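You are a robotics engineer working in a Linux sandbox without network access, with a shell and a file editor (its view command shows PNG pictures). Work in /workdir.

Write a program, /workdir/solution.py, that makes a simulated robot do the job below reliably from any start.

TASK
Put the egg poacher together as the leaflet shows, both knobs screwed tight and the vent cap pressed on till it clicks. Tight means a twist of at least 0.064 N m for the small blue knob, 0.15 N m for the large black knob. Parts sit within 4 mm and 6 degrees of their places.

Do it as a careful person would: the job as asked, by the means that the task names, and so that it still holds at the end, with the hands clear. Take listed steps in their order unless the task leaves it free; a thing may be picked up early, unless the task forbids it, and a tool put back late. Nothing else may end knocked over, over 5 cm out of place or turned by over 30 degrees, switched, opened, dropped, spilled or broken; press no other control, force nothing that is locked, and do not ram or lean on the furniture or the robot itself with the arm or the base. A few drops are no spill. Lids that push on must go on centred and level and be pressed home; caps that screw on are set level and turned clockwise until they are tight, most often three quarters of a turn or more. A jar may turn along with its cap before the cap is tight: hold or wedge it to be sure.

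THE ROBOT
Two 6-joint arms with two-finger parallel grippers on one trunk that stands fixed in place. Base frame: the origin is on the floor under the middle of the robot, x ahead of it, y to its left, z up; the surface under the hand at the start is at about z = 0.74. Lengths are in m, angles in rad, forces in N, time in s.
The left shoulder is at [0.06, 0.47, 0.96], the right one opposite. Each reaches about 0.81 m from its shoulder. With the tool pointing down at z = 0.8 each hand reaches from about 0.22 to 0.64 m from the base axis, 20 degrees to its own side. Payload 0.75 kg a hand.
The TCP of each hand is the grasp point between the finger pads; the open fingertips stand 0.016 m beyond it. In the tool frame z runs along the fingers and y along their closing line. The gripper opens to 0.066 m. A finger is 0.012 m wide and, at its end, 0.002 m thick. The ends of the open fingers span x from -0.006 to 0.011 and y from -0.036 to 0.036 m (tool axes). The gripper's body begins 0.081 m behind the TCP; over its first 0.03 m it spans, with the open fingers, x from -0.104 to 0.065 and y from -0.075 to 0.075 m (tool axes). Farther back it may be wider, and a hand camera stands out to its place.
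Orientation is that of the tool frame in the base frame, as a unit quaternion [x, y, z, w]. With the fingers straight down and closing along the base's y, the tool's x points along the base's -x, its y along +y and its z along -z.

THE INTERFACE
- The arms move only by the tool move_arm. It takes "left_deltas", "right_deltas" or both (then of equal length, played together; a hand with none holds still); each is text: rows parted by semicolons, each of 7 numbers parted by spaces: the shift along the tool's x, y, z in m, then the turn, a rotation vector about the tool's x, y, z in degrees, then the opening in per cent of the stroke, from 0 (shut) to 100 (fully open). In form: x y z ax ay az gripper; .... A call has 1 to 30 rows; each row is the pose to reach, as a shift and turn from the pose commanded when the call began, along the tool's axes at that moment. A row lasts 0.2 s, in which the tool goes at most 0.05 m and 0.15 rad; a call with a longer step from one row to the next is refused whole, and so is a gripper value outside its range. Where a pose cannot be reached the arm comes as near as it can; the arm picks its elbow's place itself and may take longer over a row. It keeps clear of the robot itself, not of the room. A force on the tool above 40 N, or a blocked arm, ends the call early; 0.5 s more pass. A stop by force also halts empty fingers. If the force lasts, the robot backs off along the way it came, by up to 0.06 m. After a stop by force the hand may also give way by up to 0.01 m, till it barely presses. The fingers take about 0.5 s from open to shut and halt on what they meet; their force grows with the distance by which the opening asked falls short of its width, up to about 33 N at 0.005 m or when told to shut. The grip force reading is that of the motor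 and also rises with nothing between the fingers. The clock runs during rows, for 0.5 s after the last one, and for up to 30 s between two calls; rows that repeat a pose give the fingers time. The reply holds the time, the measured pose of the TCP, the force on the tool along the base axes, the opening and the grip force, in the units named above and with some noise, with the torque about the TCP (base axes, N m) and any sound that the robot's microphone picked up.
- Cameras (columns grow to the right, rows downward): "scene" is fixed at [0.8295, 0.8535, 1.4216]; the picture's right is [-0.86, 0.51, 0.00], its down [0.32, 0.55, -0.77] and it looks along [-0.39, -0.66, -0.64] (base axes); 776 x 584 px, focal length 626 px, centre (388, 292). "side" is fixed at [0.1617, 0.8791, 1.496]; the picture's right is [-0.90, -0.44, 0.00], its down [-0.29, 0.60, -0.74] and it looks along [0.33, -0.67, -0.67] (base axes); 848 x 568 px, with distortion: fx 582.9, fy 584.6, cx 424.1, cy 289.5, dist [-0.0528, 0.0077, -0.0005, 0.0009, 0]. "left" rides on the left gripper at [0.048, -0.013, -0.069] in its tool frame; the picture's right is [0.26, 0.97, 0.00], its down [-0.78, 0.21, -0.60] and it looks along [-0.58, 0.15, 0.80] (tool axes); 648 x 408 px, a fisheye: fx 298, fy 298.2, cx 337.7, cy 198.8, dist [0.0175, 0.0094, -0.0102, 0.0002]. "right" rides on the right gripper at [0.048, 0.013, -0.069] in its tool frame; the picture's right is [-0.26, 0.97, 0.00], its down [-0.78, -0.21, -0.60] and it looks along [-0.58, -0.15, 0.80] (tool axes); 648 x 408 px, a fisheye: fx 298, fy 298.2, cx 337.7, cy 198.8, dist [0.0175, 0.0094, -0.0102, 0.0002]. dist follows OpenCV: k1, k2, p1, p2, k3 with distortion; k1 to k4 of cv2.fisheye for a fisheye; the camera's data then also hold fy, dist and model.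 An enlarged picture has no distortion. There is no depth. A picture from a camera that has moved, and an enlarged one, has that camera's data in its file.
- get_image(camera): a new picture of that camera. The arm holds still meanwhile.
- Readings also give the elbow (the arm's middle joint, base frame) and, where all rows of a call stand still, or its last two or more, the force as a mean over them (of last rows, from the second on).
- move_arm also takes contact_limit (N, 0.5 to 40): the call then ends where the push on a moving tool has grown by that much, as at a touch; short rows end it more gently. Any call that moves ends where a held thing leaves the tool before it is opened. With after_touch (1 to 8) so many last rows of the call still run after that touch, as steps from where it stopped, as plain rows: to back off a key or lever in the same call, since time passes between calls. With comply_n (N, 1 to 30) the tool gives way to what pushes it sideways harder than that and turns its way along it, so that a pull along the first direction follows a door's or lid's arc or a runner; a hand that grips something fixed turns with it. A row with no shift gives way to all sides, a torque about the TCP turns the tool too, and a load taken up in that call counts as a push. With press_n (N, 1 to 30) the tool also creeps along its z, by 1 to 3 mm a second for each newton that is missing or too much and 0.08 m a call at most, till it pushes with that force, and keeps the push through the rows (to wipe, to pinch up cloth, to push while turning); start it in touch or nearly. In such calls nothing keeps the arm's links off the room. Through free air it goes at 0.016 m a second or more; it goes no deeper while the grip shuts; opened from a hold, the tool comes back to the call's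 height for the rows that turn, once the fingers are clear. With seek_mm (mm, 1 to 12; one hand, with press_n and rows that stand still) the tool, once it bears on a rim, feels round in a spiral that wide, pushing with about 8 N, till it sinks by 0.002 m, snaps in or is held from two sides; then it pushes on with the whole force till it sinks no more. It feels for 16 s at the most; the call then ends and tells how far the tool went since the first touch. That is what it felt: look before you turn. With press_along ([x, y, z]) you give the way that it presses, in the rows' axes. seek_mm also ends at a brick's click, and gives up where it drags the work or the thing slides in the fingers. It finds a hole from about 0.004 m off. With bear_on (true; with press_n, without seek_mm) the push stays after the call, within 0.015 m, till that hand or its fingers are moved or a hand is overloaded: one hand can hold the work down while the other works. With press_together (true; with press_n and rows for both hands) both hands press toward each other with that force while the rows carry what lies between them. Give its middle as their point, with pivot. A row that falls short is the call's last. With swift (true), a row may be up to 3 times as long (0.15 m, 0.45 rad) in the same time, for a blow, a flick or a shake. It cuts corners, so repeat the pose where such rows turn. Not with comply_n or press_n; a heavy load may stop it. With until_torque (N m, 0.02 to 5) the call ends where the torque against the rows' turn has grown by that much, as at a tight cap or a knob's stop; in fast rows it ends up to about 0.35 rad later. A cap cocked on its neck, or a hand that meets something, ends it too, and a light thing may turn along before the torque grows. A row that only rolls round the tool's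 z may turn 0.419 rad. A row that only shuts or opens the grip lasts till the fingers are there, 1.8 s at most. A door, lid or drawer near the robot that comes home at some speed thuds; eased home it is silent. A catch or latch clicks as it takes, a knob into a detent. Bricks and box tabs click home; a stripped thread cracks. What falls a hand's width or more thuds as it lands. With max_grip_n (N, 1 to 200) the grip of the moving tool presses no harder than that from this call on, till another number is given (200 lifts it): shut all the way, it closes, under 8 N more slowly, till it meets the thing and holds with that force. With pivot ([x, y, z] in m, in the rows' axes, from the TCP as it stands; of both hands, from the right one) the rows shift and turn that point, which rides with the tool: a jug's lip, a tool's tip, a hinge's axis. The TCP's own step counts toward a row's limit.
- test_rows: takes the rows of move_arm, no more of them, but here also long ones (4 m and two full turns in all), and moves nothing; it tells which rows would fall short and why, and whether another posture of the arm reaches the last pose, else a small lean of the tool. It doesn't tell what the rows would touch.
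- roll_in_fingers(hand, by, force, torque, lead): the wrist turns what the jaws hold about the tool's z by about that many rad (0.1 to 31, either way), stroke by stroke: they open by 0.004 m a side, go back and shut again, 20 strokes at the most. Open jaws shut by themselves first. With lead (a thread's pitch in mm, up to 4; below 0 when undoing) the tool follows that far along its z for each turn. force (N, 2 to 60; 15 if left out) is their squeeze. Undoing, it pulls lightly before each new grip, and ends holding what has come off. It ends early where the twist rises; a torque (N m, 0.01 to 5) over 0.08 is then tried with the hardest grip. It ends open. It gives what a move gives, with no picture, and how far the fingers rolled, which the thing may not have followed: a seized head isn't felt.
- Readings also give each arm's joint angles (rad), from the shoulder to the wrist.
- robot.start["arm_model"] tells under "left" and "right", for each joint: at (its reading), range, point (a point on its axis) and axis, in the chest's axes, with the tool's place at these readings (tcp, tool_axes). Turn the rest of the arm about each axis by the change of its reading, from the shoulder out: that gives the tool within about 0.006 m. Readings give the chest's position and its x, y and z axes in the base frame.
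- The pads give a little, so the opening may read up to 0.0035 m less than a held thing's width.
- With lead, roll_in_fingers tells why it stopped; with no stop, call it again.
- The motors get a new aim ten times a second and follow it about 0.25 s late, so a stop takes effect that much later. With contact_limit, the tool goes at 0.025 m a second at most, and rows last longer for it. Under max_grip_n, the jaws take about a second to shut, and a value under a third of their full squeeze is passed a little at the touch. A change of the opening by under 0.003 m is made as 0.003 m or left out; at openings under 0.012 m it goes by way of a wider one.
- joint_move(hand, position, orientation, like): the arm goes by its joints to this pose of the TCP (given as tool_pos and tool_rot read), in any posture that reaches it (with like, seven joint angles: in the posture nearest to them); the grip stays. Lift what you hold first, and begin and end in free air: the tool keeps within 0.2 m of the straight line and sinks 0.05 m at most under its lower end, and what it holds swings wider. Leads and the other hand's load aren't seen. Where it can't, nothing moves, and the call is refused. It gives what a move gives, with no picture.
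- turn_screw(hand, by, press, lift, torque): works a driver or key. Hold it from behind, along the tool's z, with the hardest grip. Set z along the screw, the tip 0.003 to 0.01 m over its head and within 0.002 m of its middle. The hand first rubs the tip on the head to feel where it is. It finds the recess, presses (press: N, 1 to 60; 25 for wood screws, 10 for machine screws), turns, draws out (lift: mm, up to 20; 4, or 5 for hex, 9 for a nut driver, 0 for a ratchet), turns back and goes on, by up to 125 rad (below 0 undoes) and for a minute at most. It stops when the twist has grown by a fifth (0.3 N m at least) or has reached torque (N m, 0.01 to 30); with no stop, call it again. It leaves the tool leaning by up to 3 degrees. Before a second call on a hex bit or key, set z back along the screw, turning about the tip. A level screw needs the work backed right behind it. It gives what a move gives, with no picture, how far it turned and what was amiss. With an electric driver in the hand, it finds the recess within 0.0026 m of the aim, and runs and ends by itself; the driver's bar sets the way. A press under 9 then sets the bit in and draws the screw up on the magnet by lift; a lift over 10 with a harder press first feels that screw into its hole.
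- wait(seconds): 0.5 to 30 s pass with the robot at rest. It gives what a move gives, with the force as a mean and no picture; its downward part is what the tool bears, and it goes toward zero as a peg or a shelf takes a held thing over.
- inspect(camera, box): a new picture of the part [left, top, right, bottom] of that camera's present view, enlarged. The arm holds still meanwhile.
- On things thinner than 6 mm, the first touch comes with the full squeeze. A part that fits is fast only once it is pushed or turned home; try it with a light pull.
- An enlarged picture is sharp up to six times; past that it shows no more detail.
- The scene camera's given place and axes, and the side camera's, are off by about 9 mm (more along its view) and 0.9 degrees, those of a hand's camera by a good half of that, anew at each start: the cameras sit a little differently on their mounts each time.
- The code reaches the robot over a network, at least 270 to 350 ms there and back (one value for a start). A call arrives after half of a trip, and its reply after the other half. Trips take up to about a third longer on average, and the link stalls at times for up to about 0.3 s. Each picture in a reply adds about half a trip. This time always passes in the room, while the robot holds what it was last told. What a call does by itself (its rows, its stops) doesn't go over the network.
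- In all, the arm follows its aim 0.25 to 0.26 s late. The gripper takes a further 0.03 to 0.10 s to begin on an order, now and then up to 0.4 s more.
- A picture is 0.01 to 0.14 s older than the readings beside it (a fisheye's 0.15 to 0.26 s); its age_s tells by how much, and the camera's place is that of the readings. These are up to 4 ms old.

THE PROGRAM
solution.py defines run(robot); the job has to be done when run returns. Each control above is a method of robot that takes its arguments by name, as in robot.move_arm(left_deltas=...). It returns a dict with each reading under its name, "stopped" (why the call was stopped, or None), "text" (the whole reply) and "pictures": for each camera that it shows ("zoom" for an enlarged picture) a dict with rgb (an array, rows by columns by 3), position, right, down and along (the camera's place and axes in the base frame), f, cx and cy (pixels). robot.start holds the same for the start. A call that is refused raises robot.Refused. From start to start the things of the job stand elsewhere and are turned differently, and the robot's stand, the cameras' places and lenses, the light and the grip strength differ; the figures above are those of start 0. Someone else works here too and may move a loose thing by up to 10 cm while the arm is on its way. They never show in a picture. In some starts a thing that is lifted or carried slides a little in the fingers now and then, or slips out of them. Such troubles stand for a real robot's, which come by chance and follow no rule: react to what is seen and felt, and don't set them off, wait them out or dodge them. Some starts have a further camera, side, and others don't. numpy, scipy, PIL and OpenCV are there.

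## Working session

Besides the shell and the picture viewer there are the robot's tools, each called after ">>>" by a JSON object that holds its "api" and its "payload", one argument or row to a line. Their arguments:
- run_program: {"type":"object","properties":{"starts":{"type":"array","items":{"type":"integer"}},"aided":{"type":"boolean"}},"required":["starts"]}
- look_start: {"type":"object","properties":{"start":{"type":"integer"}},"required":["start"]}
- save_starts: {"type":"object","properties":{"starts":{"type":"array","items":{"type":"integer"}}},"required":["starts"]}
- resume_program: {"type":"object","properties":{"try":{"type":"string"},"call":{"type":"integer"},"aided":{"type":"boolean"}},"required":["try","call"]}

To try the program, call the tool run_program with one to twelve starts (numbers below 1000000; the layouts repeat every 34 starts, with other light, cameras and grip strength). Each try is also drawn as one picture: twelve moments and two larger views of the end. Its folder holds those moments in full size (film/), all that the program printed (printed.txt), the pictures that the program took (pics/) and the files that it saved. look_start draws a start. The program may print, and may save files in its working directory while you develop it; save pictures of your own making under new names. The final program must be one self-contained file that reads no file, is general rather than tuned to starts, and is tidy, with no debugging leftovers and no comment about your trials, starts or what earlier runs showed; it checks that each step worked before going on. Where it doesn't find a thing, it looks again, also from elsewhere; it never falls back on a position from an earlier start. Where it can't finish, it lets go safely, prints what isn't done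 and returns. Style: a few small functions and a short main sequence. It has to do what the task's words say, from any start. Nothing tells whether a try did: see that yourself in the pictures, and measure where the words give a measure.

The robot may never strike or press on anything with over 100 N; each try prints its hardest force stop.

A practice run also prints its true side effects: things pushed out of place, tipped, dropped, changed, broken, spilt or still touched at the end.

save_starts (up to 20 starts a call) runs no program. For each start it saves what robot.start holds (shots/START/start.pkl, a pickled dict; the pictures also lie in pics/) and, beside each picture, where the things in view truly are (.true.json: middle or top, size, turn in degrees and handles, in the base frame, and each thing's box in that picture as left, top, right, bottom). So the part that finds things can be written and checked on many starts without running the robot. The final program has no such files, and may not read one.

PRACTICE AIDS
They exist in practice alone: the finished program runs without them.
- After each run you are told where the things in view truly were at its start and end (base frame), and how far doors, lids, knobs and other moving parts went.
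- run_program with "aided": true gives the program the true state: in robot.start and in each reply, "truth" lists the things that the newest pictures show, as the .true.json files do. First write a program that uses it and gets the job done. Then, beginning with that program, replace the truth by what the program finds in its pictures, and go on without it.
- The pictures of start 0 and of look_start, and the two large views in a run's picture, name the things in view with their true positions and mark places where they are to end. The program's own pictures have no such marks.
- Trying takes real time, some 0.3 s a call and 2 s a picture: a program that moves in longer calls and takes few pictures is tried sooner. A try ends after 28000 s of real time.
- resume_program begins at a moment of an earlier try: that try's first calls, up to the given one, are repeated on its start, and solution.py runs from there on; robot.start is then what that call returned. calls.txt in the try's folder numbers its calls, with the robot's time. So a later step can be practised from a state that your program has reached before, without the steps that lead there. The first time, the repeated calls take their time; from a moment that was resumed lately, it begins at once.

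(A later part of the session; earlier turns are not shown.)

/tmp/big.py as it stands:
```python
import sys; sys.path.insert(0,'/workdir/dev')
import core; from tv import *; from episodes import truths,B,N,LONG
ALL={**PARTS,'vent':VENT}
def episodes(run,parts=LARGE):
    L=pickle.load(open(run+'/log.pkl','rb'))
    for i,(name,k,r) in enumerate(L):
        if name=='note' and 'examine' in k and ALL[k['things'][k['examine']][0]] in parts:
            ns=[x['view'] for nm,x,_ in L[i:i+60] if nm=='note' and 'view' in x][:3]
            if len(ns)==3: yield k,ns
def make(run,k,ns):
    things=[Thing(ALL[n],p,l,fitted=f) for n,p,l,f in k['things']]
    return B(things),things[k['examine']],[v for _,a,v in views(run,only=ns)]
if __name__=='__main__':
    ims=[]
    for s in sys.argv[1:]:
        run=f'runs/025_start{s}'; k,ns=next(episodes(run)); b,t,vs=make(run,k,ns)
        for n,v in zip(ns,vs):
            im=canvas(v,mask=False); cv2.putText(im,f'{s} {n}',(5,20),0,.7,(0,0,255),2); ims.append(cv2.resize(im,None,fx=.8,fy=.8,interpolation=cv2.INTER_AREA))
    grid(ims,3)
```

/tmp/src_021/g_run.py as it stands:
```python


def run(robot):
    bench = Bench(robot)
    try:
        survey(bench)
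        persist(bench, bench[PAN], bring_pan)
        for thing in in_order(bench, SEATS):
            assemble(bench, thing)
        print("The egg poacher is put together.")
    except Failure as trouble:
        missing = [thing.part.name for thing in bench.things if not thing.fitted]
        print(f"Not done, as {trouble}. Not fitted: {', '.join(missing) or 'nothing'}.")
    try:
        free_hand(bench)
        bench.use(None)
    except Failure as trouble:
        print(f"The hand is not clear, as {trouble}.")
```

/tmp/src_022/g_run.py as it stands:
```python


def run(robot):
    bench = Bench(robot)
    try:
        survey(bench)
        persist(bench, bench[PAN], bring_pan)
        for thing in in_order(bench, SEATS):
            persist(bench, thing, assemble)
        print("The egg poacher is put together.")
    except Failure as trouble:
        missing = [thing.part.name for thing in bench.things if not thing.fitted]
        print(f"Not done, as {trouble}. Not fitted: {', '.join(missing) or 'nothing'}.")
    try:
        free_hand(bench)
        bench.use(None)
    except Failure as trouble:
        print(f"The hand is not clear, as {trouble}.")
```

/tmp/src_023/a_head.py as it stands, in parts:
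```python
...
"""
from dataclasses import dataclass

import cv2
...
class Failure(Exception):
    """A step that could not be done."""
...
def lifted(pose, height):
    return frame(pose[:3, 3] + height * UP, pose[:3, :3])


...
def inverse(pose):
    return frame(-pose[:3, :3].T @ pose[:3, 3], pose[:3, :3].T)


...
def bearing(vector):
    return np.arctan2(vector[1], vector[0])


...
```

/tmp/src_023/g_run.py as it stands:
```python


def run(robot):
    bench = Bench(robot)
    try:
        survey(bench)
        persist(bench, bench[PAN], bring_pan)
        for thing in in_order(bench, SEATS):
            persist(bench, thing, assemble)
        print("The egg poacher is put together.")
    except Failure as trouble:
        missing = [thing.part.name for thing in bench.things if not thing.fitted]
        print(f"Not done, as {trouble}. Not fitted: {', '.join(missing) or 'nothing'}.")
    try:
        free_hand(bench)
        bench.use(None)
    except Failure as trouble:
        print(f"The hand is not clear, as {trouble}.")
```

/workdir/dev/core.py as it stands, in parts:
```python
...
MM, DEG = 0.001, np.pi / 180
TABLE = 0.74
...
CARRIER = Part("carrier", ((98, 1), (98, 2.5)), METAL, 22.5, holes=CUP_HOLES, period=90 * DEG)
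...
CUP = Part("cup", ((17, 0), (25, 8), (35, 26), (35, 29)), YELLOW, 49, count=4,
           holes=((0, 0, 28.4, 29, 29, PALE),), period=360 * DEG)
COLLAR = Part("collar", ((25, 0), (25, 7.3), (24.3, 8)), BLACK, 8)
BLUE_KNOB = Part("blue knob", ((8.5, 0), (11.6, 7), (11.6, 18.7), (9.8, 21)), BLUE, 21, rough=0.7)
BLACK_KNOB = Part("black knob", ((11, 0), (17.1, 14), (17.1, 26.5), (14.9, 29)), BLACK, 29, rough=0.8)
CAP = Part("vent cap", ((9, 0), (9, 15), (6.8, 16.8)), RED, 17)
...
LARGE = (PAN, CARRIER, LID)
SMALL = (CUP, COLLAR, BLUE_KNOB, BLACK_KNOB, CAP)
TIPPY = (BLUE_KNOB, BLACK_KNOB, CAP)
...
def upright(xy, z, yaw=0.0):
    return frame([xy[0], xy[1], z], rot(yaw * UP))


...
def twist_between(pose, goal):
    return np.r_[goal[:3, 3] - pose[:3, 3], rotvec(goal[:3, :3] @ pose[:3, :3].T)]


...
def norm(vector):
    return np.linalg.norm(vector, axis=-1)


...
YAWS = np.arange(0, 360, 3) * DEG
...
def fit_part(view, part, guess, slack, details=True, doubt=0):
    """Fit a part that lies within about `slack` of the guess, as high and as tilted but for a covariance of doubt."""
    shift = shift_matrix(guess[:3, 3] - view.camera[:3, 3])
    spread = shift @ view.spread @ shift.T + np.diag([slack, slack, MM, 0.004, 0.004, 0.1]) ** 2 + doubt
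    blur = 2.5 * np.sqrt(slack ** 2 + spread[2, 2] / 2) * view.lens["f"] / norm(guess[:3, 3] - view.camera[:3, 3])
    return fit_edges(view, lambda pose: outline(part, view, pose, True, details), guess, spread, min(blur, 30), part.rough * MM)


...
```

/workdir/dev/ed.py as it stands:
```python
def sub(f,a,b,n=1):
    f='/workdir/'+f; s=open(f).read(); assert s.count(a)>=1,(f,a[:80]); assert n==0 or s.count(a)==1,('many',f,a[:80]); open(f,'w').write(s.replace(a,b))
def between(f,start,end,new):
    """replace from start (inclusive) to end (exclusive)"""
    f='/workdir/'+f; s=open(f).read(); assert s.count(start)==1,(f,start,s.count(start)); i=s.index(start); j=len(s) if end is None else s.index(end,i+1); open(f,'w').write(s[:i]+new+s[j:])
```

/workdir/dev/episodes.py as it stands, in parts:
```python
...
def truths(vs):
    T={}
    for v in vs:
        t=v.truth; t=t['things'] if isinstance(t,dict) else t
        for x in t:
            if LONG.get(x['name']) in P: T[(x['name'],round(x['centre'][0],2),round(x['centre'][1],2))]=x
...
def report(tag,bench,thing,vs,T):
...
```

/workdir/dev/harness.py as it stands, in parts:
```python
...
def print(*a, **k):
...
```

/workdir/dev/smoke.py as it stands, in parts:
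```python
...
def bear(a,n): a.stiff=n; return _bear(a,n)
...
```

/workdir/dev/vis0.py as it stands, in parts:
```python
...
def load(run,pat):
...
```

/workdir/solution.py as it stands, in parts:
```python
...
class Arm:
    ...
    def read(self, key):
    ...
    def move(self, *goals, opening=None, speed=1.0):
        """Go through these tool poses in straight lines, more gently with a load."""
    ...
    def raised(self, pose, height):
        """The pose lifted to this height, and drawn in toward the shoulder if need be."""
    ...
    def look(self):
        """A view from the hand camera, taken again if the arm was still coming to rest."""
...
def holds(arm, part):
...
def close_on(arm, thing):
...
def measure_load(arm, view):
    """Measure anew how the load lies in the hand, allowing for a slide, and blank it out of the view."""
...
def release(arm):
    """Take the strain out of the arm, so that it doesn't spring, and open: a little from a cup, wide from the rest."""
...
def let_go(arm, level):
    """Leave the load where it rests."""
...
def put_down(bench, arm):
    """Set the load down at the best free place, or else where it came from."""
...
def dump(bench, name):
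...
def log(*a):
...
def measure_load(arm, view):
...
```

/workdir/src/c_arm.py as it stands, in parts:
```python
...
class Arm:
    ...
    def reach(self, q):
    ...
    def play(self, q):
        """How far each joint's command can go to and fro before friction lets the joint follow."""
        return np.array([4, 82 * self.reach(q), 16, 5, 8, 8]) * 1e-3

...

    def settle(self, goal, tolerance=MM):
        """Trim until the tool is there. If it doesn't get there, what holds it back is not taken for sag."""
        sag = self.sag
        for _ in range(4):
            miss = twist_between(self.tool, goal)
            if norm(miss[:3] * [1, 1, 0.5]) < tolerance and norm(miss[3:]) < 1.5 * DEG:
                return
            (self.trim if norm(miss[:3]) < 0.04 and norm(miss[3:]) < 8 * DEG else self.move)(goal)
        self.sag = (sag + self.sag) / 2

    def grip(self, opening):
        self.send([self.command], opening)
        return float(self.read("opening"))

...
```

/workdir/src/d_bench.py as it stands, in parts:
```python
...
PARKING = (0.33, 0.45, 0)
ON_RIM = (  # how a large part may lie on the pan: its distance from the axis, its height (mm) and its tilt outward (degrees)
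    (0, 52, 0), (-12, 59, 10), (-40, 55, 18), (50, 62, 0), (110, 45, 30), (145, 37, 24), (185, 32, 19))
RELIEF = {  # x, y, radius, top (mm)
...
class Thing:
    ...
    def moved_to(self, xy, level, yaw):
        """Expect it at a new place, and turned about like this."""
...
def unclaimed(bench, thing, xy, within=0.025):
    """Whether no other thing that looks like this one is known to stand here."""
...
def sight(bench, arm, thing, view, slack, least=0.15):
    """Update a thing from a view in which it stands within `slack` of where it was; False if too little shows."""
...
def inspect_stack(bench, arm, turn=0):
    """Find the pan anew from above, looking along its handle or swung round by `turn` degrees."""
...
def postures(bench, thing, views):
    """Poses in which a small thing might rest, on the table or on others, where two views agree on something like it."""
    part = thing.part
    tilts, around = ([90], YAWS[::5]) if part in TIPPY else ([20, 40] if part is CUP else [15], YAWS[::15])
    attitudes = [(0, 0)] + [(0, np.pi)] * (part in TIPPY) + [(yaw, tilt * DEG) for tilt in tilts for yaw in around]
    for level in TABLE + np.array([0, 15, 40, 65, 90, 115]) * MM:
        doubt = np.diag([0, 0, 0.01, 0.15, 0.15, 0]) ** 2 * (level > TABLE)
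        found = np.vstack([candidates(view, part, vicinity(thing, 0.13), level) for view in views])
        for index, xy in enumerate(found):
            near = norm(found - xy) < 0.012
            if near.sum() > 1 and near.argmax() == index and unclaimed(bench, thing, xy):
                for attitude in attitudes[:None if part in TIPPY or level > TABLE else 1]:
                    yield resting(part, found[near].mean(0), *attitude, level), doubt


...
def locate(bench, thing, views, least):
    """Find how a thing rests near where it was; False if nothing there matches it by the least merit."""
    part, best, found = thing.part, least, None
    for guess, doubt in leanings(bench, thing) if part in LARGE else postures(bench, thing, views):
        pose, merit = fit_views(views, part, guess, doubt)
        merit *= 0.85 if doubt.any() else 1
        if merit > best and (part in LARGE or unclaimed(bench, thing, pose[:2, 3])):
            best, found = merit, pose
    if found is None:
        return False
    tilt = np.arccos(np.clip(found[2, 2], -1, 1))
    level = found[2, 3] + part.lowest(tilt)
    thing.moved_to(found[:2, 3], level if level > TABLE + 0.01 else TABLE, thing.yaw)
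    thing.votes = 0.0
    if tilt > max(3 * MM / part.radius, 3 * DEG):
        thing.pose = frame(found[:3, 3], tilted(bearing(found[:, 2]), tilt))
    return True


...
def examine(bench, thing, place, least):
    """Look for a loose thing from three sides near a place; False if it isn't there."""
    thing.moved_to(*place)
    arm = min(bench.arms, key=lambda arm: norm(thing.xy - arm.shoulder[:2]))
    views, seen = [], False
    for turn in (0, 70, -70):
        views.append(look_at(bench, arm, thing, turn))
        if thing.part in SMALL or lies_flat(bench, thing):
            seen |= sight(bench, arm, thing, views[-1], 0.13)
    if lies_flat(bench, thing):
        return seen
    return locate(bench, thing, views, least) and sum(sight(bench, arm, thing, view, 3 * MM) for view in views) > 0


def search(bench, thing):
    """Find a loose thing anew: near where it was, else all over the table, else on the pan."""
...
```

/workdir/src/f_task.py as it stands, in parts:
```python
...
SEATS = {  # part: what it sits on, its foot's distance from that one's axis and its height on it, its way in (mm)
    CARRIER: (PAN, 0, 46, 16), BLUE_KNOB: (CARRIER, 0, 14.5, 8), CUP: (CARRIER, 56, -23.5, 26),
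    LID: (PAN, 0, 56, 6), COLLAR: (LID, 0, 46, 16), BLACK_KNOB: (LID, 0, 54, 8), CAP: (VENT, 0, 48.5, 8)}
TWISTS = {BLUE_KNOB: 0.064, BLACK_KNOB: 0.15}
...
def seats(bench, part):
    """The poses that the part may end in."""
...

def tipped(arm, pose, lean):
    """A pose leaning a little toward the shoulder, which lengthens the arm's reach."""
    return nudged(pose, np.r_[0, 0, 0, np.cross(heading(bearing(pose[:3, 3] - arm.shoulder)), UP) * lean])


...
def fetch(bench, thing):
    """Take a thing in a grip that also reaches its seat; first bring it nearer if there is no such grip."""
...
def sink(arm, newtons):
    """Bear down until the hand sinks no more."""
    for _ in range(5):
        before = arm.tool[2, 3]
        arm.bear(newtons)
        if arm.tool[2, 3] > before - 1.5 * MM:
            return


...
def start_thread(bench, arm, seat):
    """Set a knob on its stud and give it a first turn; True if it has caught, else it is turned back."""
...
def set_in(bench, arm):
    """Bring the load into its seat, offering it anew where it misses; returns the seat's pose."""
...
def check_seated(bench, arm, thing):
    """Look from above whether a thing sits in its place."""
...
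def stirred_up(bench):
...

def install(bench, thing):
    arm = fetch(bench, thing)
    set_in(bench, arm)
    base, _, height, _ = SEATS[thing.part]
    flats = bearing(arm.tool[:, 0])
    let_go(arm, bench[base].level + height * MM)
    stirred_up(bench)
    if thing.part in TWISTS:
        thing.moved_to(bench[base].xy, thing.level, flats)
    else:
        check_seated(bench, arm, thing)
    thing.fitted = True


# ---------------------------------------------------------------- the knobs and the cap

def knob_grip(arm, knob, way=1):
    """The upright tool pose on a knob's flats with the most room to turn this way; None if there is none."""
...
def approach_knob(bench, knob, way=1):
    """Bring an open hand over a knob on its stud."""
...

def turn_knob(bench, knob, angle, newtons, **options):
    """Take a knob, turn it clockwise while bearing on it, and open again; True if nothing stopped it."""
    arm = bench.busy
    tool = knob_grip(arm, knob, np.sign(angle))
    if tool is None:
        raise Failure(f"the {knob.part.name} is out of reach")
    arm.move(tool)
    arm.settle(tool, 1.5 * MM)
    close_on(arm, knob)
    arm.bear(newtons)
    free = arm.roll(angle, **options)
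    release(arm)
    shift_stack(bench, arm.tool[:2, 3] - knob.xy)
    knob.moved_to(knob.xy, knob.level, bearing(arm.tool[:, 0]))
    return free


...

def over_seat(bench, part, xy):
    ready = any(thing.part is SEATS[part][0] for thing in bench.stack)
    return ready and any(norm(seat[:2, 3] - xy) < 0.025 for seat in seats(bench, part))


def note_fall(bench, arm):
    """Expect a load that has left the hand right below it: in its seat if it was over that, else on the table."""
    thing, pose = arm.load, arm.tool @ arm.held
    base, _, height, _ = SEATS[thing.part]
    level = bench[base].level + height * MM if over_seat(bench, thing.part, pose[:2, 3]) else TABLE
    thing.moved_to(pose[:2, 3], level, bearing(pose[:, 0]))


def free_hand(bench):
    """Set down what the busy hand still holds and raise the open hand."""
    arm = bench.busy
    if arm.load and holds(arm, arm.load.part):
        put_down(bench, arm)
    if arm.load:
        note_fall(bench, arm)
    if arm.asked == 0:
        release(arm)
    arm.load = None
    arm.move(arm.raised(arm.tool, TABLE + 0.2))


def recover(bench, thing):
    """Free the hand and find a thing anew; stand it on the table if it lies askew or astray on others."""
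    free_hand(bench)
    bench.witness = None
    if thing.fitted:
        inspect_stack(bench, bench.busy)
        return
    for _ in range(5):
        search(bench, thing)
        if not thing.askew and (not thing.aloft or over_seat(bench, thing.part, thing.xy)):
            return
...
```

```bash
cd /workdir; export OMP_NUM_THREADS=1; cat > /tmp/e1.py <<'EOF'
import sys; sys.path.insert(0,'/workdir/dev')
from ed import *
sub('src/c_arm.py','np.array([4, 82 * self.reach(q), 16, 5, 8, 8])','np.array([4, 18 + 44 * self.reach(q), 16, 5, 8, 8])')
between('src/c_arm.py','    def settle(self','    def grip(self','''    def settle(self, goal, tolerance=MM):
        """Trim until the tool is there, or in the end nearly so. What holds it back for good is not taken for sag."""
        sag = self.sag
        for extra in np.array([0, 0, 0, 0.5, 1, 1.5]) * MM:
            miss = twist_between(self.tool, goal)
            if norm(miss[:3] * [1, 1, 0.5]) < tolerance + extra and norm(miss[3:]) < 1.5 * DEG:
                return
            (self.trim if norm(miss[:3]) < 0.04 and norm(miss[3:]) < 8 * DEG else self.move)(goal)
        self.sag = (sag + self.sag) / 2

''')
sub('src/d_bench.py','''tilts, around = ([90], YAWS[::5]) if part in TIPPY else ([20, 40] if part is CUP else [15], YAWS[::15])
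    attitudes = [(0, 0)] + [(0, np.pi)] * (part in TIPPY) + [(yaw, tilt * DEG) for tilt in tilts for yaw in around]''',
'''around = YAWS[::5 if part in TIPPY else 15]
    attitudes = [(0, 0)] + [(0, np.pi)] * (part in TIPPY) + [(yaw, tilt * DEG) for tilt in TILTS[part] for yaw in around]''')
sub('src/d_bench.py','''ON_RIM = (''','''TILTS = {CUP: (20, 40), COLLAR: (15,), BLUE_KNOB: (63, 90), BLACK_KNOB: (63, 90), CAP: (90,)}  # how a small part may lie (degrees)
ON_RIM = (''')
sub('src/d_bench.py','''        if merit > best and (part in LARGE or unclaimed(bench, thing, pose[:2, 3])):''',
'''        if merit > best and (pose[2, 3] < TABLE + 0.068 if part in LARGE else unclaimed(bench, thing, pose[:2, 3])):''')
sub('src/d_bench.py','(145, 37, 24), (185, 32, 19))','(145, 37, 24), (150, 54, 7), (185, 32, 19))')
EOF
python3 /tmp/e1.py; bash dev/build.sh; cat dev/episodes.py | head -40
cat > /tmp/big5.py <<'EOF'
import sys; sys.path.insert(0,'/tmp')
from big import *
from episodes import report
parts={'L':LARGE,'K':(BLUE_KNOB,BLACK_KNOB),'S':SMALL}[sys.argv[1]]
for s in sys.argv[3:]:
    run=f'runs/{s}'
    for k,ns in list(episodes(run,parts))[:int(sys.argv[2])]:
        b,t,vs=make(run,k,ns); report(f'{s} {ns}',b,t,vs,truths(vs))
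EOF
python3 /tmp/big5.py L 1 026_start241 026_start250 026_start245 026_start247 026_start253 026_start268
```

```text
"""Replay recorded examine episodes through locate: episodes.py part-of(0/1) run..."""
import sys,re; sys.path.insert(0,'/workdir/dev')
import core; from tv import *; from layouts import SHORT as LONG
N={v:k for k,v in P.items()}
class B(Bench):
    def __init__(s,things): s.things=things
def old_episodes(run):
    out=[]; seq=[]
    for l in open(run+'/log.txt'):
        m=re.match(r'\[(\d+)\] POSTURE (blue knob|black knob|vent cap) (True|False)',l)
        if m and 'level' not in l: out.append((int(m[1]),PARTS[m[2]],m[3]))
        m=re.match(r'\[(\d+)\]  sight . (cup|collar|blue knob|black knob|vent cap) slack 130 (True|False)',l)
        if m:
            seq.append((int(m[1]),m[2],m[3]))
            if len(seq)==3: out.append((seq[2][0],PARTS[m[2]],'/'.join(s[2][0] for s in seq))); seq=[]
    return out
def truths(vs):
    T={}
    for v in vs:
        t=v.truth; t=t['things'] if isinstance(t,dict) else t
        for x in t:
            if LONG.get(x['name']) in P: T[(x['name'],round(x['centre'][0],2),round(x['centre'][1],2))]=x
    return list(T.values())
def report(tag,bench,thing,vs,T):
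    part=thing.part; t0=time.time(); seen=[]; real=core.fit_views
    def spy(views,part,pose,doubt):
        r=real(views,part,pose,doubt); seen.append((r[1]*(0.85 if doubt.any() else 1),r[0],doubt.any())); return r
    core.fit_views=spy; ok=core.locate(bench,thing,vs,.36); core.fit_views=real
    mid=apply(thing.pose,part.height*MM/2*UP); mine=[x for x in T if P[LONG[x['name']]] is part]
    t=min(mine,key=lambda x:norm(np.array(x['centre'])-mid)) if mine else None
    tilt=np.degrees(np.arccos(thing.pose[2,2].clip(-1,1))); seen.sort(key=lambda s:-s[0])
    other=next((s for s in seen if norm(s[1][:3,3]-seen[0][1][:3,3])>.008 or norm(s[1][:3,2]-seen[0][1][:3,2])>.35),(0,))
    e=(mid-t['centre'])*1000 if t else np.full(3,999.); bad=not ok or t is None or abs(tilt-t['tilt'])>8 or norm(e)>14
    print(tag,N[part],ok,'merit %.2f/%.2f'%(seen[0][0] if seen else 0,other[0]),'level %.0f tilt %.0f'%((thing.level-TABLE)*1000,tilt),'true tilt',t and t['tilt'],'z %.0f'%(t['centre'][2]*1000-740) if t else '','err',e.round(),'n',len(seen),'%.0fs'%(time.time()-t0),'BAD'*bool(bad),flush=True)
    return ok
def old(run,only=None):
    L=pickle.load(open(run+'/log.pkl','rb')); ns=[k['view'] for name,k,r in L if name=='note' and 'view' in k]
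    for n,part,was in old_episodes(run):
        if only and n not in only: continue
        three=[x for x in ns if x<=n][-3:]; vs=[v for _,a,v in views(run,only=three)]; T=truths(vs)
026_start241 [83, 85, 87] carrier False merit 0.02/0.01 level 0 tilt 0 true tilt 0 z 11 err [-64. -34.   0.] n 4 0s BAD
026_start250 [341, 343, 345] lid False merit 0.35/0.13 level 0 tilt 0 true tilt 7 z 85 err [-12.  25. -54.] n 68 3s BAD
026_start245 [85, 87, 89] carrier False merit 0.05/0.04 level 0 tilt 0 true tilt 0 z 11 err [-2. -6.  0.] n 25 1s BAD
026_start247 [407, 409, 411] lid True merit 0.93/0.12 level 55 tilt 0 true tilt 0 z 87 err [-1.  3. -1.] n 108 5s 
026_start253 [440, 442, 444] lid True merit 0.58/0.14 level 67 tilt 0 true tilt 3 z 98 err [-1.  2.  0.] n 96 4s 
026_start268 [106, 108, 110] carrier True merit 0.58/0.27 level 36 tilt 12 true tilt 13 z 68 err [ 3.  4. -1.] n 95 3s 
```

```bash
cd /workdir; export OMP_NUM_THREADS=1; grep -n "TILTS\|0.068\|150, 54" src/d_bench.py; grep -n "18 + 44\|extra" src/c_arm.py; python3 /tmp/big5.py L 3 026_start241 026_start245; python3 /tmp/big5.py K 3 026_start247 026_start258 026_start260 026_start268
```

```text
6:TILTS = {CUP: (20, 40), COLLAR: (15,), BLUE_KNOB: (63, 90), BLACK_KNOB: (63, 90), CAP: (90,)}  # how a small part may lie (degrees)
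8:    (0, 52, 0), (-12, 59, 10), (-40, 55, 18), (50, 62, 0), (110, 45, 30), (145, 37, 24), (150, 54, 7), (185, 32, 19))
294:    attitudes = [(0, 0)] + [(0, np.pi)] * (part in TIPPY) + [(yaw, tilt * DEG) for tilt in TILTS[part] for yaw in around]
320:        if merit > best and (pose[2, 3] < TABLE + 0.068 if part in LARGE else unclaimed(bench, thing, pose[:2, 3])):
68:        return np.array([4, 18 + 44 * self.reach(q), 16, 5, 8, 8]) * 1e-3
211:        for extra in np.array([0, 0, 0, 0.5, 1, 1.5]) * MM:
213:            if norm(miss[:3] * [1, 1, 0.5]) < tolerance + extra and norm(miss[3:]) < 1.5 * DEG:
026_start241 [83, 85, 87] carrier False merit 0.02/0.01 level 0 tilt 0 true tilt 0 z 11 err [-64. -34.   0.] n 4 0s BAD
026_start241 [110, 112, 114] carrier False merit 0.53/0.34 level 46 tilt 0 true tilt 0 z 57 err [-0.  3.  0.] n 108 4s BAD
026_start241 [134, 136, 138] carrier False merit 0.50/0.32 level 46 tilt 0 true tilt 0 z 57 err [-4.  6.  0.] n 107 4s BAD
026_start245 [85, 87, 89] carrier False merit 0.05/0.04 level 0 tilt 0 true tilt 0 z 11 err [-2. -6.  0.] n 25 1s BAD
026_start245 [113, 115, 117] carrier False merit 0.05/0.05 level 0 tilt 0 true tilt 0 z 11 err [-3. -7.  0.] n 25 1s BAD
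026_start247 [525, 527, 529] black True merit 0.41/0.35 level 0 tilt 63 true tilt 62 z 16 err [-127. -191.   -0.] n 300 9s BAD
026_start247 [561, 563, 565] black False merit 0.17/0.13 level 110 tilt 0 true tilt 62 z 16 err [-270. -131.  109.] n 50 2s BAD
026_start247 [570, 572, 574] black True merit 0.81/0.47 level 0 tilt 63 true tilt 62 z 16 err [-2.  2. -3.] n 150 4s 
026_start258 [557, 559, 561] black False merit 0.29/0.29 level 110 tilt 0 true tilt 65 z 16 err [114.  16. 109.] n 350 10s BAD
026_start258 [592, 594, 596] black False merit 0.00/0.00 level 110 tilt 0 true tilt 65 z 16 err [116.  83. 109.] n 0 0s BAD
026_start258 [599, 601, 603] black False merit 0.34/0.34 level 0 tilt 0 true tilt 65 z 16 err [357. -89.  -2.] n 450 11s BAD
026_start260 [108, 110, 112] blue True merit 0.81/0.44 level 63 tilt 0 true tilt 0 z 78 err [11. -1. -4.] n 150 4s 
026_start268 [544, 546, 548] black False merit 0.36/0.35 level 110 tilt 0 true tilt 0 z 131 err [10. -3. -6.] n 450 14s BAD
026_start268 [580, 582, 584] black False merit 0.30/0.29 level 110 tilt 0 true tilt 0 z 131 err [-36.  34.  -7.] n 300 9s BAD
026_start268 [586, 588, 590] black False merit 0.29/0.27 level 110 tilt 0 true tilt 0 z 131 err [ -4. -41.  -6.] n 350 10s BAD
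```

```bash
cd /workdir; export OMP_NUM_THREADS=1; cat > /tmp/t1.py <<'EOF'
import sys; sys.path.insert(0,'/tmp')
from big import *
for run in sys.argv[1:]:
    run='runs/'+run
    for k,ns in list(episodes(run,(CARRIER,)))[:3]:
        b,t,vs=make(run,k,ns)
        if not t.aloft: continue
        tr=[x for x in truths(vs) if 'carrier' in x['name']][0]
        print(run,ns,'true',tr['centre'],tr['tilt'],[ '%.2f/%.2f z%.0f'%(f.match,f.shown,f.pose[2,3]*1000-740) for f in (fit_part(v,CARRIER,upright(t.xy,t.level,t.yaw),6*MM) for v in vs)])
EOF
python3 /tmp/t1.py 026_start241 026_start268 $(cd runs; grep -l "DROPPED carrier" 025_*/log.txt | cut -d/ -f1)
```

```text
runs/026_start241 [110, 112, 114] true [0.325, 0.031, 0.797] 0 ['0.51/0.97 z44', '0.51/0.97 z44', '0.48/0.96 z43']
runs/026_start241 [134, 136, 138] true [0.325, 0.031, 0.797] 0 ['0.49/0.97 z45', '0.49/0.97 z44', '0.48/0.97 z43']
runs/026_start268 [106, 108, 110] true [0.307, 0.035, 0.808] 13 ['0.13/0.96 z47', '0.11/0.93 z48', '0.11/0.97 z43']
runs/025_start205 [111, 113, 120] true [0.319, 0.036, 0.809] 12 ['0.12/0.81 z48', '0.12/0.81 z45', '0.12/0.84 z48']
runs/025_start205 [173, 175, 182] true [0.319, 0.036, 0.809] 12 ['0.13/0.81 z48', '0.12/0.82 z45', '0.15/0.86 z48']
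runs/025_start205 [185, 187, 194] true [0.319, 0.036, 0.809] 12 ['0.12/0.80 z48', '0.13/0.81 z44', '0.11/0.86 z49']
runs/025_start211 [100, 102, 109] true [0.317, 0.024, 0.808] 13 ['0.10/0.84 z48', '0.07/0.85 z44', '0.16/0.80 z48']
runs/025_start211 [154, 156, 163] true [0.317, 0.024, 0.808] 13 ['0.11/0.83 z47', '0.08/0.84 z44', '0.15/0.79 z48']
runs/025_start211 [166, 168, 175] true [0.317, 0.024, 0.808] 13 ['0.11/0.83 z48', '0.06/0.84 z44', '0.17/0.78 z48']
```

```bash
cd /workdir; ls runs/026_start245 | grep -v "^i0\|^state" ; head -c 900 runs/026_start245/calls.txt; echo; ls runs/026_start245/pics | head -5; ls runs/026_start245/pics | wc -l; ls runs/026_start245/film | head -20; cat dev/rec.py; df -h /workdir | tail -1
```

```text
calls.txt
film
film.png
log.pkl
log.txt
pics
printed.txt
solution.py
1 2.6 s move_arm
2 3.0 s get_image
3 5.6 s move_arm
4 5.9 s get_image
5 8.2 s move_arm
6 8.5 s get_image
7 10.9 s move_arm
8 11.2 s get_image
9 13.8 s move_arm
10 14.1 s get_image
11 16.6 s move_arm
12 16.9 s get_image
13 19.5 s move_arm
14 19.8 s get_image
15 29.6 s move_arm
16 32.1 s move_arm
17 32.4 s get_image
18 35.0 s move_arm
19 35.3 s get_image
20 37.7 s move_arm
21 38.0 s get_image
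22 40.4 s move_arm
23 40.7 s get_image
24 43.5 s move_arm
25 43.8 s get_image
26 46.2 s move_arm
27 46.5 s get_image
28 49.2 s move_arm
29 49.5 s get_image
30 78.2 s move_arm
31 81.3 s move_arm
32 81.6 s get_image
33 83.8 s move_arm
34 84.2 s get_image
35 85.8 s move_arm
36 86.1 s get_image
37 88.0 s move_arm
38 89.6 s move_arm
39 91.2 s move_arm
40 92.5 s move_arm
41 93.9 s move_arm
42 94.2 s get_image
43 97.7 s move_arm
44 98.0 s get_image
45 100.0 s move_arm
46 101.7 s move_arm
47 103.3 s move_arm

000_left.json
000_left.png
000_right.json
000_right.png
000_scene.json
330
00_0s.png
01_40s.png
02_118s.png
03_171s.png
04_239s.png
05_335s.png
06_532s.png
07_729s.png
08_903s.png
09_1058s.png
10_1310s.png
11_1500s.png
"""Recording wrapper for practice runs."""
import pickle, time, numpy as np
class Rec:
    def __init__(s, robot):
        s._r=robot; s.start=robot.start; s.Refused=robot.Refused; s.log=[('start',{},s._strip(robot.start))]; s.n=0
    def _strip(s,r):
        r=dict(r)
        if r.get('pictures'): r['pictures']={k:{a:b for a,b in v.items() if a!='rgb'} for k,v in r['pictures'].items()}
        return r
    def __getattr__(s,name):
        f=getattr(s._r,name)
        def g(**kw):
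            t=time.time(); r=f(**kw); s.n+=1
            rr=s._strip(r); rr['real']=time.time()-t; rr['n']=s.n
            s.log.append((name,kw,rr)); return r
        return g
    def note(s,**kw): s.log.append(('note',kw,{}))
    def save(s): pickle.dump(s.log,open('log.pkl','wb'))
/dev/vda        252G  8.7G   73G  11% /
```

```bash
cd /workdir; export OMP_NUM_THREADS=1; cat > /tmp/e2.py <<'EOF'
import sys; sys.path.insert(0,'/workdir/dev')
from ed import *
sub('src/a_head.py','from dataclasses import dataclass\n','from contextlib import suppress\nfrom dataclasses import dataclass\n')
sub('src/d_bench.py','''    return locate(bench, thing, views, least) and sum(sight(bench, arm, thing, view, 3 * MM) for view in views) > 0
''','''    likely = locate(bench, thing, views, least) or (thing.part is CARRIER and thing.aloft)
    return likely and sum(sight(bench, arm, thing, view, 3 * MM) for view in views) > 0
''')
f='src/f_task.py'
sub(f,'''def tipped(arm, pose, lean):''','''def seat_level(bench, part):
    base, _, height, _ = SEATS[part]
    return bench[base].level + height * MM


def over_seat(bench, part, xy):
    ready = any(thing.part is SEATS[part][0] for thing in bench.stack)
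    return ready and any(norm(seat[:2, 3] - xy) < 0.025 for seat in seats(bench, part))


def tipped(arm, pose, lean):''')
between(f,'def install(bench, thing):','# ---------------------------------------------------------------- the knobs','''def install(bench, thing):
    if not atop_stud(bench, thing):
        set_in(bench, fetch(bench, thing))
    elif not retake(bench, thing):
        set_in(bench, bench.busy)
    arm = bench.busy
    flats = bearing(arm.tool[:, 0])
    let_go(arm, seat_level(bench, thing.part))
    stirred_up(bench)
    if thing.part in TWISTS:
        thing.moved_to(bench[SEATS[thing.part][0]].xy, thing.level, flats)
    else:
        check_seated(bench, arm, thing)
    thing.fitted = True


''')
between(f,'def turn_knob(','    arm.bear(newtons)\n    free = arm.roll','''def take_knob(arm, knob, way=1):
    tool = knob_grip(arm, knob, way)
    if tool is None:
        raise Failure(f"the {knob.part.name} is out of reach")
    arm.move(tool)
    arm.settle(tool, 1.5 * MM)
    close_on(arm, knob)


def atop_stud(bench, thing):
    return (thing.part in TWISTS and over_seat(bench, thing.part, thing.xy)
            and thing.level > seat_level(bench, thing.part) - 3 * MM and not thing.askew)


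def retake(bench, knob):
    """Take a knob that has fallen on its stud without lifting it, and give it a first turn; True if it has caught."""
    knob.level = seat_level(bench, knob.part)
    arm = approach_knob(bench, knob)
    take_knob(arm, knob)
    arm.load, arm.held = knob, inverse(arm.tool) @ lifted(knob.pose, 6 * MM)
    measure_load(arm, arm.look())
    return start_thread(bench, arm, knob.pose)


def turn_knob(bench, knob, angle, newtons, **options):
    """Take a knob, turn it clockwise while bearing on it, and open again; True if nothing stopped it."""
    arm = bench.busy
    take_knob(arm, knob, np.sign(angle))
''')
between(f,'''def over_seat(bench, part, xy):
    ready = any(thing.part is SEATS[part][0] for thing in bench.stack)
    return ready and any(norm(seat[:2, 3] - xy) < 0.025 for seat in seats(bench, part))


def note_fall''','''    for _ in range(5):
        search(''','''def note_fall(bench, arm):
    """Expect a load that has left the hand right below it: in its seat if it was over that, else on the table."""
    thing, pose = arm.load, arm.tool @ arm.held
    level = seat_level(bench, thing.part) if over_seat(bench, thing.part, pose[:2, 3]) else TABLE
    thing.moved_to(pose[:2, 3], level, bearing(pose[:, 0]))


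def free_hand(bench):
    """Set down what the busy hand still holds and raise the open hand."""
    arm = bench.busy
    for _ in range(2):
        if arm.load and holds(arm, arm.load.part):
            with suppress(Failure):
                put_down(bench, arm)
    if arm.load:
        note_fall(bench, arm)
    if arm.asked == 0:
        release(arm)
    arm.load = None
    arm.move(arm.raised(arm.tool, TABLE + 0.2))


def recover(bench, thing):
    """Free the hand and find a thing anew; stand it on the table if it lies askew or astray on others."""
    was_held = bench.busy.load is thing
    free_hand(bench)
    bench.witness = None
    if thing.fitted or (was_held and atop_stud(bench, thing)):
        inspect_stack(bench, bench.busy)
        return
''')
EOF
python3 /tmp/e2.py; bash dev/build.sh
cat > dev/lite.py <<'EOF'


# ---------------------------------------------------------------- recorder
import pickle, sys, traceback
class Rec:
    def __init__(s, robot):
        s._r = robot; s.start = robot.start; s.Refused = robot.Refused; s.log = [('start', {}, s._strip(robot.start))]; s.n = 0
    def _strip(s, r):
        r = dict(r)
        if r.get('pictures'): r['pictures'] = {k: {a: b for a, b in v.items() if a != 'rgb'} for k, v in r['pictures'].items()}
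        return r
    def __getattr__(s, name):
        f = getattr(s._r, name)
        def g(**kw):
            r = f(**kw); s.n += 1
            rr = s._strip(r); rr['n'] = s.n; s.log.append((name, kw, rr))
            if name == 'get_image': cv2.imwrite(f'i{s.n:04d}.png', r['pictures'][kw['camera']]['rgb'][:, :, ::-1])
            return r
        return g
_run = run
def run(robot):
    robot = Rec(robot)
    try: _run(robot)
    finally: pickle.dump(robot.log, open('log.pkl', 'wb'))
EOF
sed -n '/^def atop_stud/,/^def tighten/p' src/f_task.py; cat src/[a-g]_*.py > solution.py; python3 -c "
import ast,sys
src=open('/workdir/solution.py').read(); ast.parse(src); print(len(src.splitlines()), max(map(len,src.splitlines())))"; (python3 dev/smoke.py 1 | tail -3) & (python3 dev/smoke.py 10 | tail -3); wait
```

```text
def atop_stud(bench, thing):
    return (thing.part in TWISTS and over_seat(bench, thing.part, thing.xy)
            and thing.level > seat_level(bench, thing.part) - 3 * MM and not thing.askew)


def retake(bench, knob):
    """Take a knob that has fallen on its stud without lifting it, and give it a first turn; True if it has caught."""
    knob.level = seat_level(bench, knob.part)
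    arm = approach_knob(bench, knob)
    take_knob(arm, knob)
    arm.load, arm.held = knob, inverse(arm.tool) @ lifted(knob.pose, 6 * MM)
    measure_load(arm, arm.look())
    return start_thread(bench, arm, knob.pose)


def turn_knob(bench, knob, angle, newtons, **options):
    """Take a knob, turn it clockwise while bearing on it, and open again; True if nothing stopped it."""
    arm = bench.busy
    take_knob(arm, knob, np.sign(angle))
    arm.bear(newtons)
    free = arm.roll(angle, **options)
    release(arm)
    shift_stack(bench, arm.tool[:2, 3] - knob.xy)
    knob.moved_to(knob.xy, knob.level, bearing(arm.tool[:, 0]))
    return free


def tighten(bench, knob):
1997 139
The egg poacher is put together.
smoke ended, robot time 917, cpu 23
The egg poacher is put together.
smoke ended, robot time 915, cpu 23
```

```bash
cd /workdir; export OMP_NUM_THREADS=1; bash dev/build.sh src/g_run.py dev/harness.py dev/x12.py; (timeout 280 python3 dev/smoke.py 30 | tail -8 | cut -c1-200); grep "CAUGHT\|MISSED\|DROPPED\|SAID" /tmp/smoke/log.txt | cut -c1-150 | tail -12; bash dev/build.sh src/g_run.py dev/lite.py;  (python3 dev/smoke.py 23 | tail -3) & (python3 dev/smoke.py 27 | tail -3); wait; tail -30 solution.py | head -12
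```

```text
Trying again, as it was dropped on purpose.
Trying again, as it was dropped on purpose.
The egg poacher is put together.
smoke ended, robot time 1037, cpu 34
[98] DROPPED carrier 12.0 t 136
[98] SAID Trying again, as it was dropped on purpose. @ persist>assemble>install>set_in>offer
[172] CAUGHT [ 0.  -0.1] bel [ 0.  -0.1  3.3] TRUE off seat [-129.  -225.   -14.8] tilt 0 F [-0.  0.  1.] op 24.0
[472] DROPPED black knob 1.0 t 756
[472] SAID Trying again, as it was dropped on purpose. @ persist>assemble>install>set_in>offer
[494] CAUGHT [ 0.  -0.1] err [-330.3  629.9  114. ]
[601] SAID The egg poacher is put together. @ 
The egg poacher is put together.
smoke ended, robot time 1007, cpu 25
The egg poacher is put together.
smoke ended, robot time 1000, cpu 29
        print(f"Not done, as {trouble}. Not fitted: {', '.join(missing) or 'nothing'}.")
    try:
        free_hand(bench)
        bench.use(None)
    except Failure as trouble:
        print(f"The hand is not clear, as {trouble}.")


# ---------------------------------------------------------------- recorder
import pickle, sys, traceback
class Rec:
    def __init__(s, robot):
```

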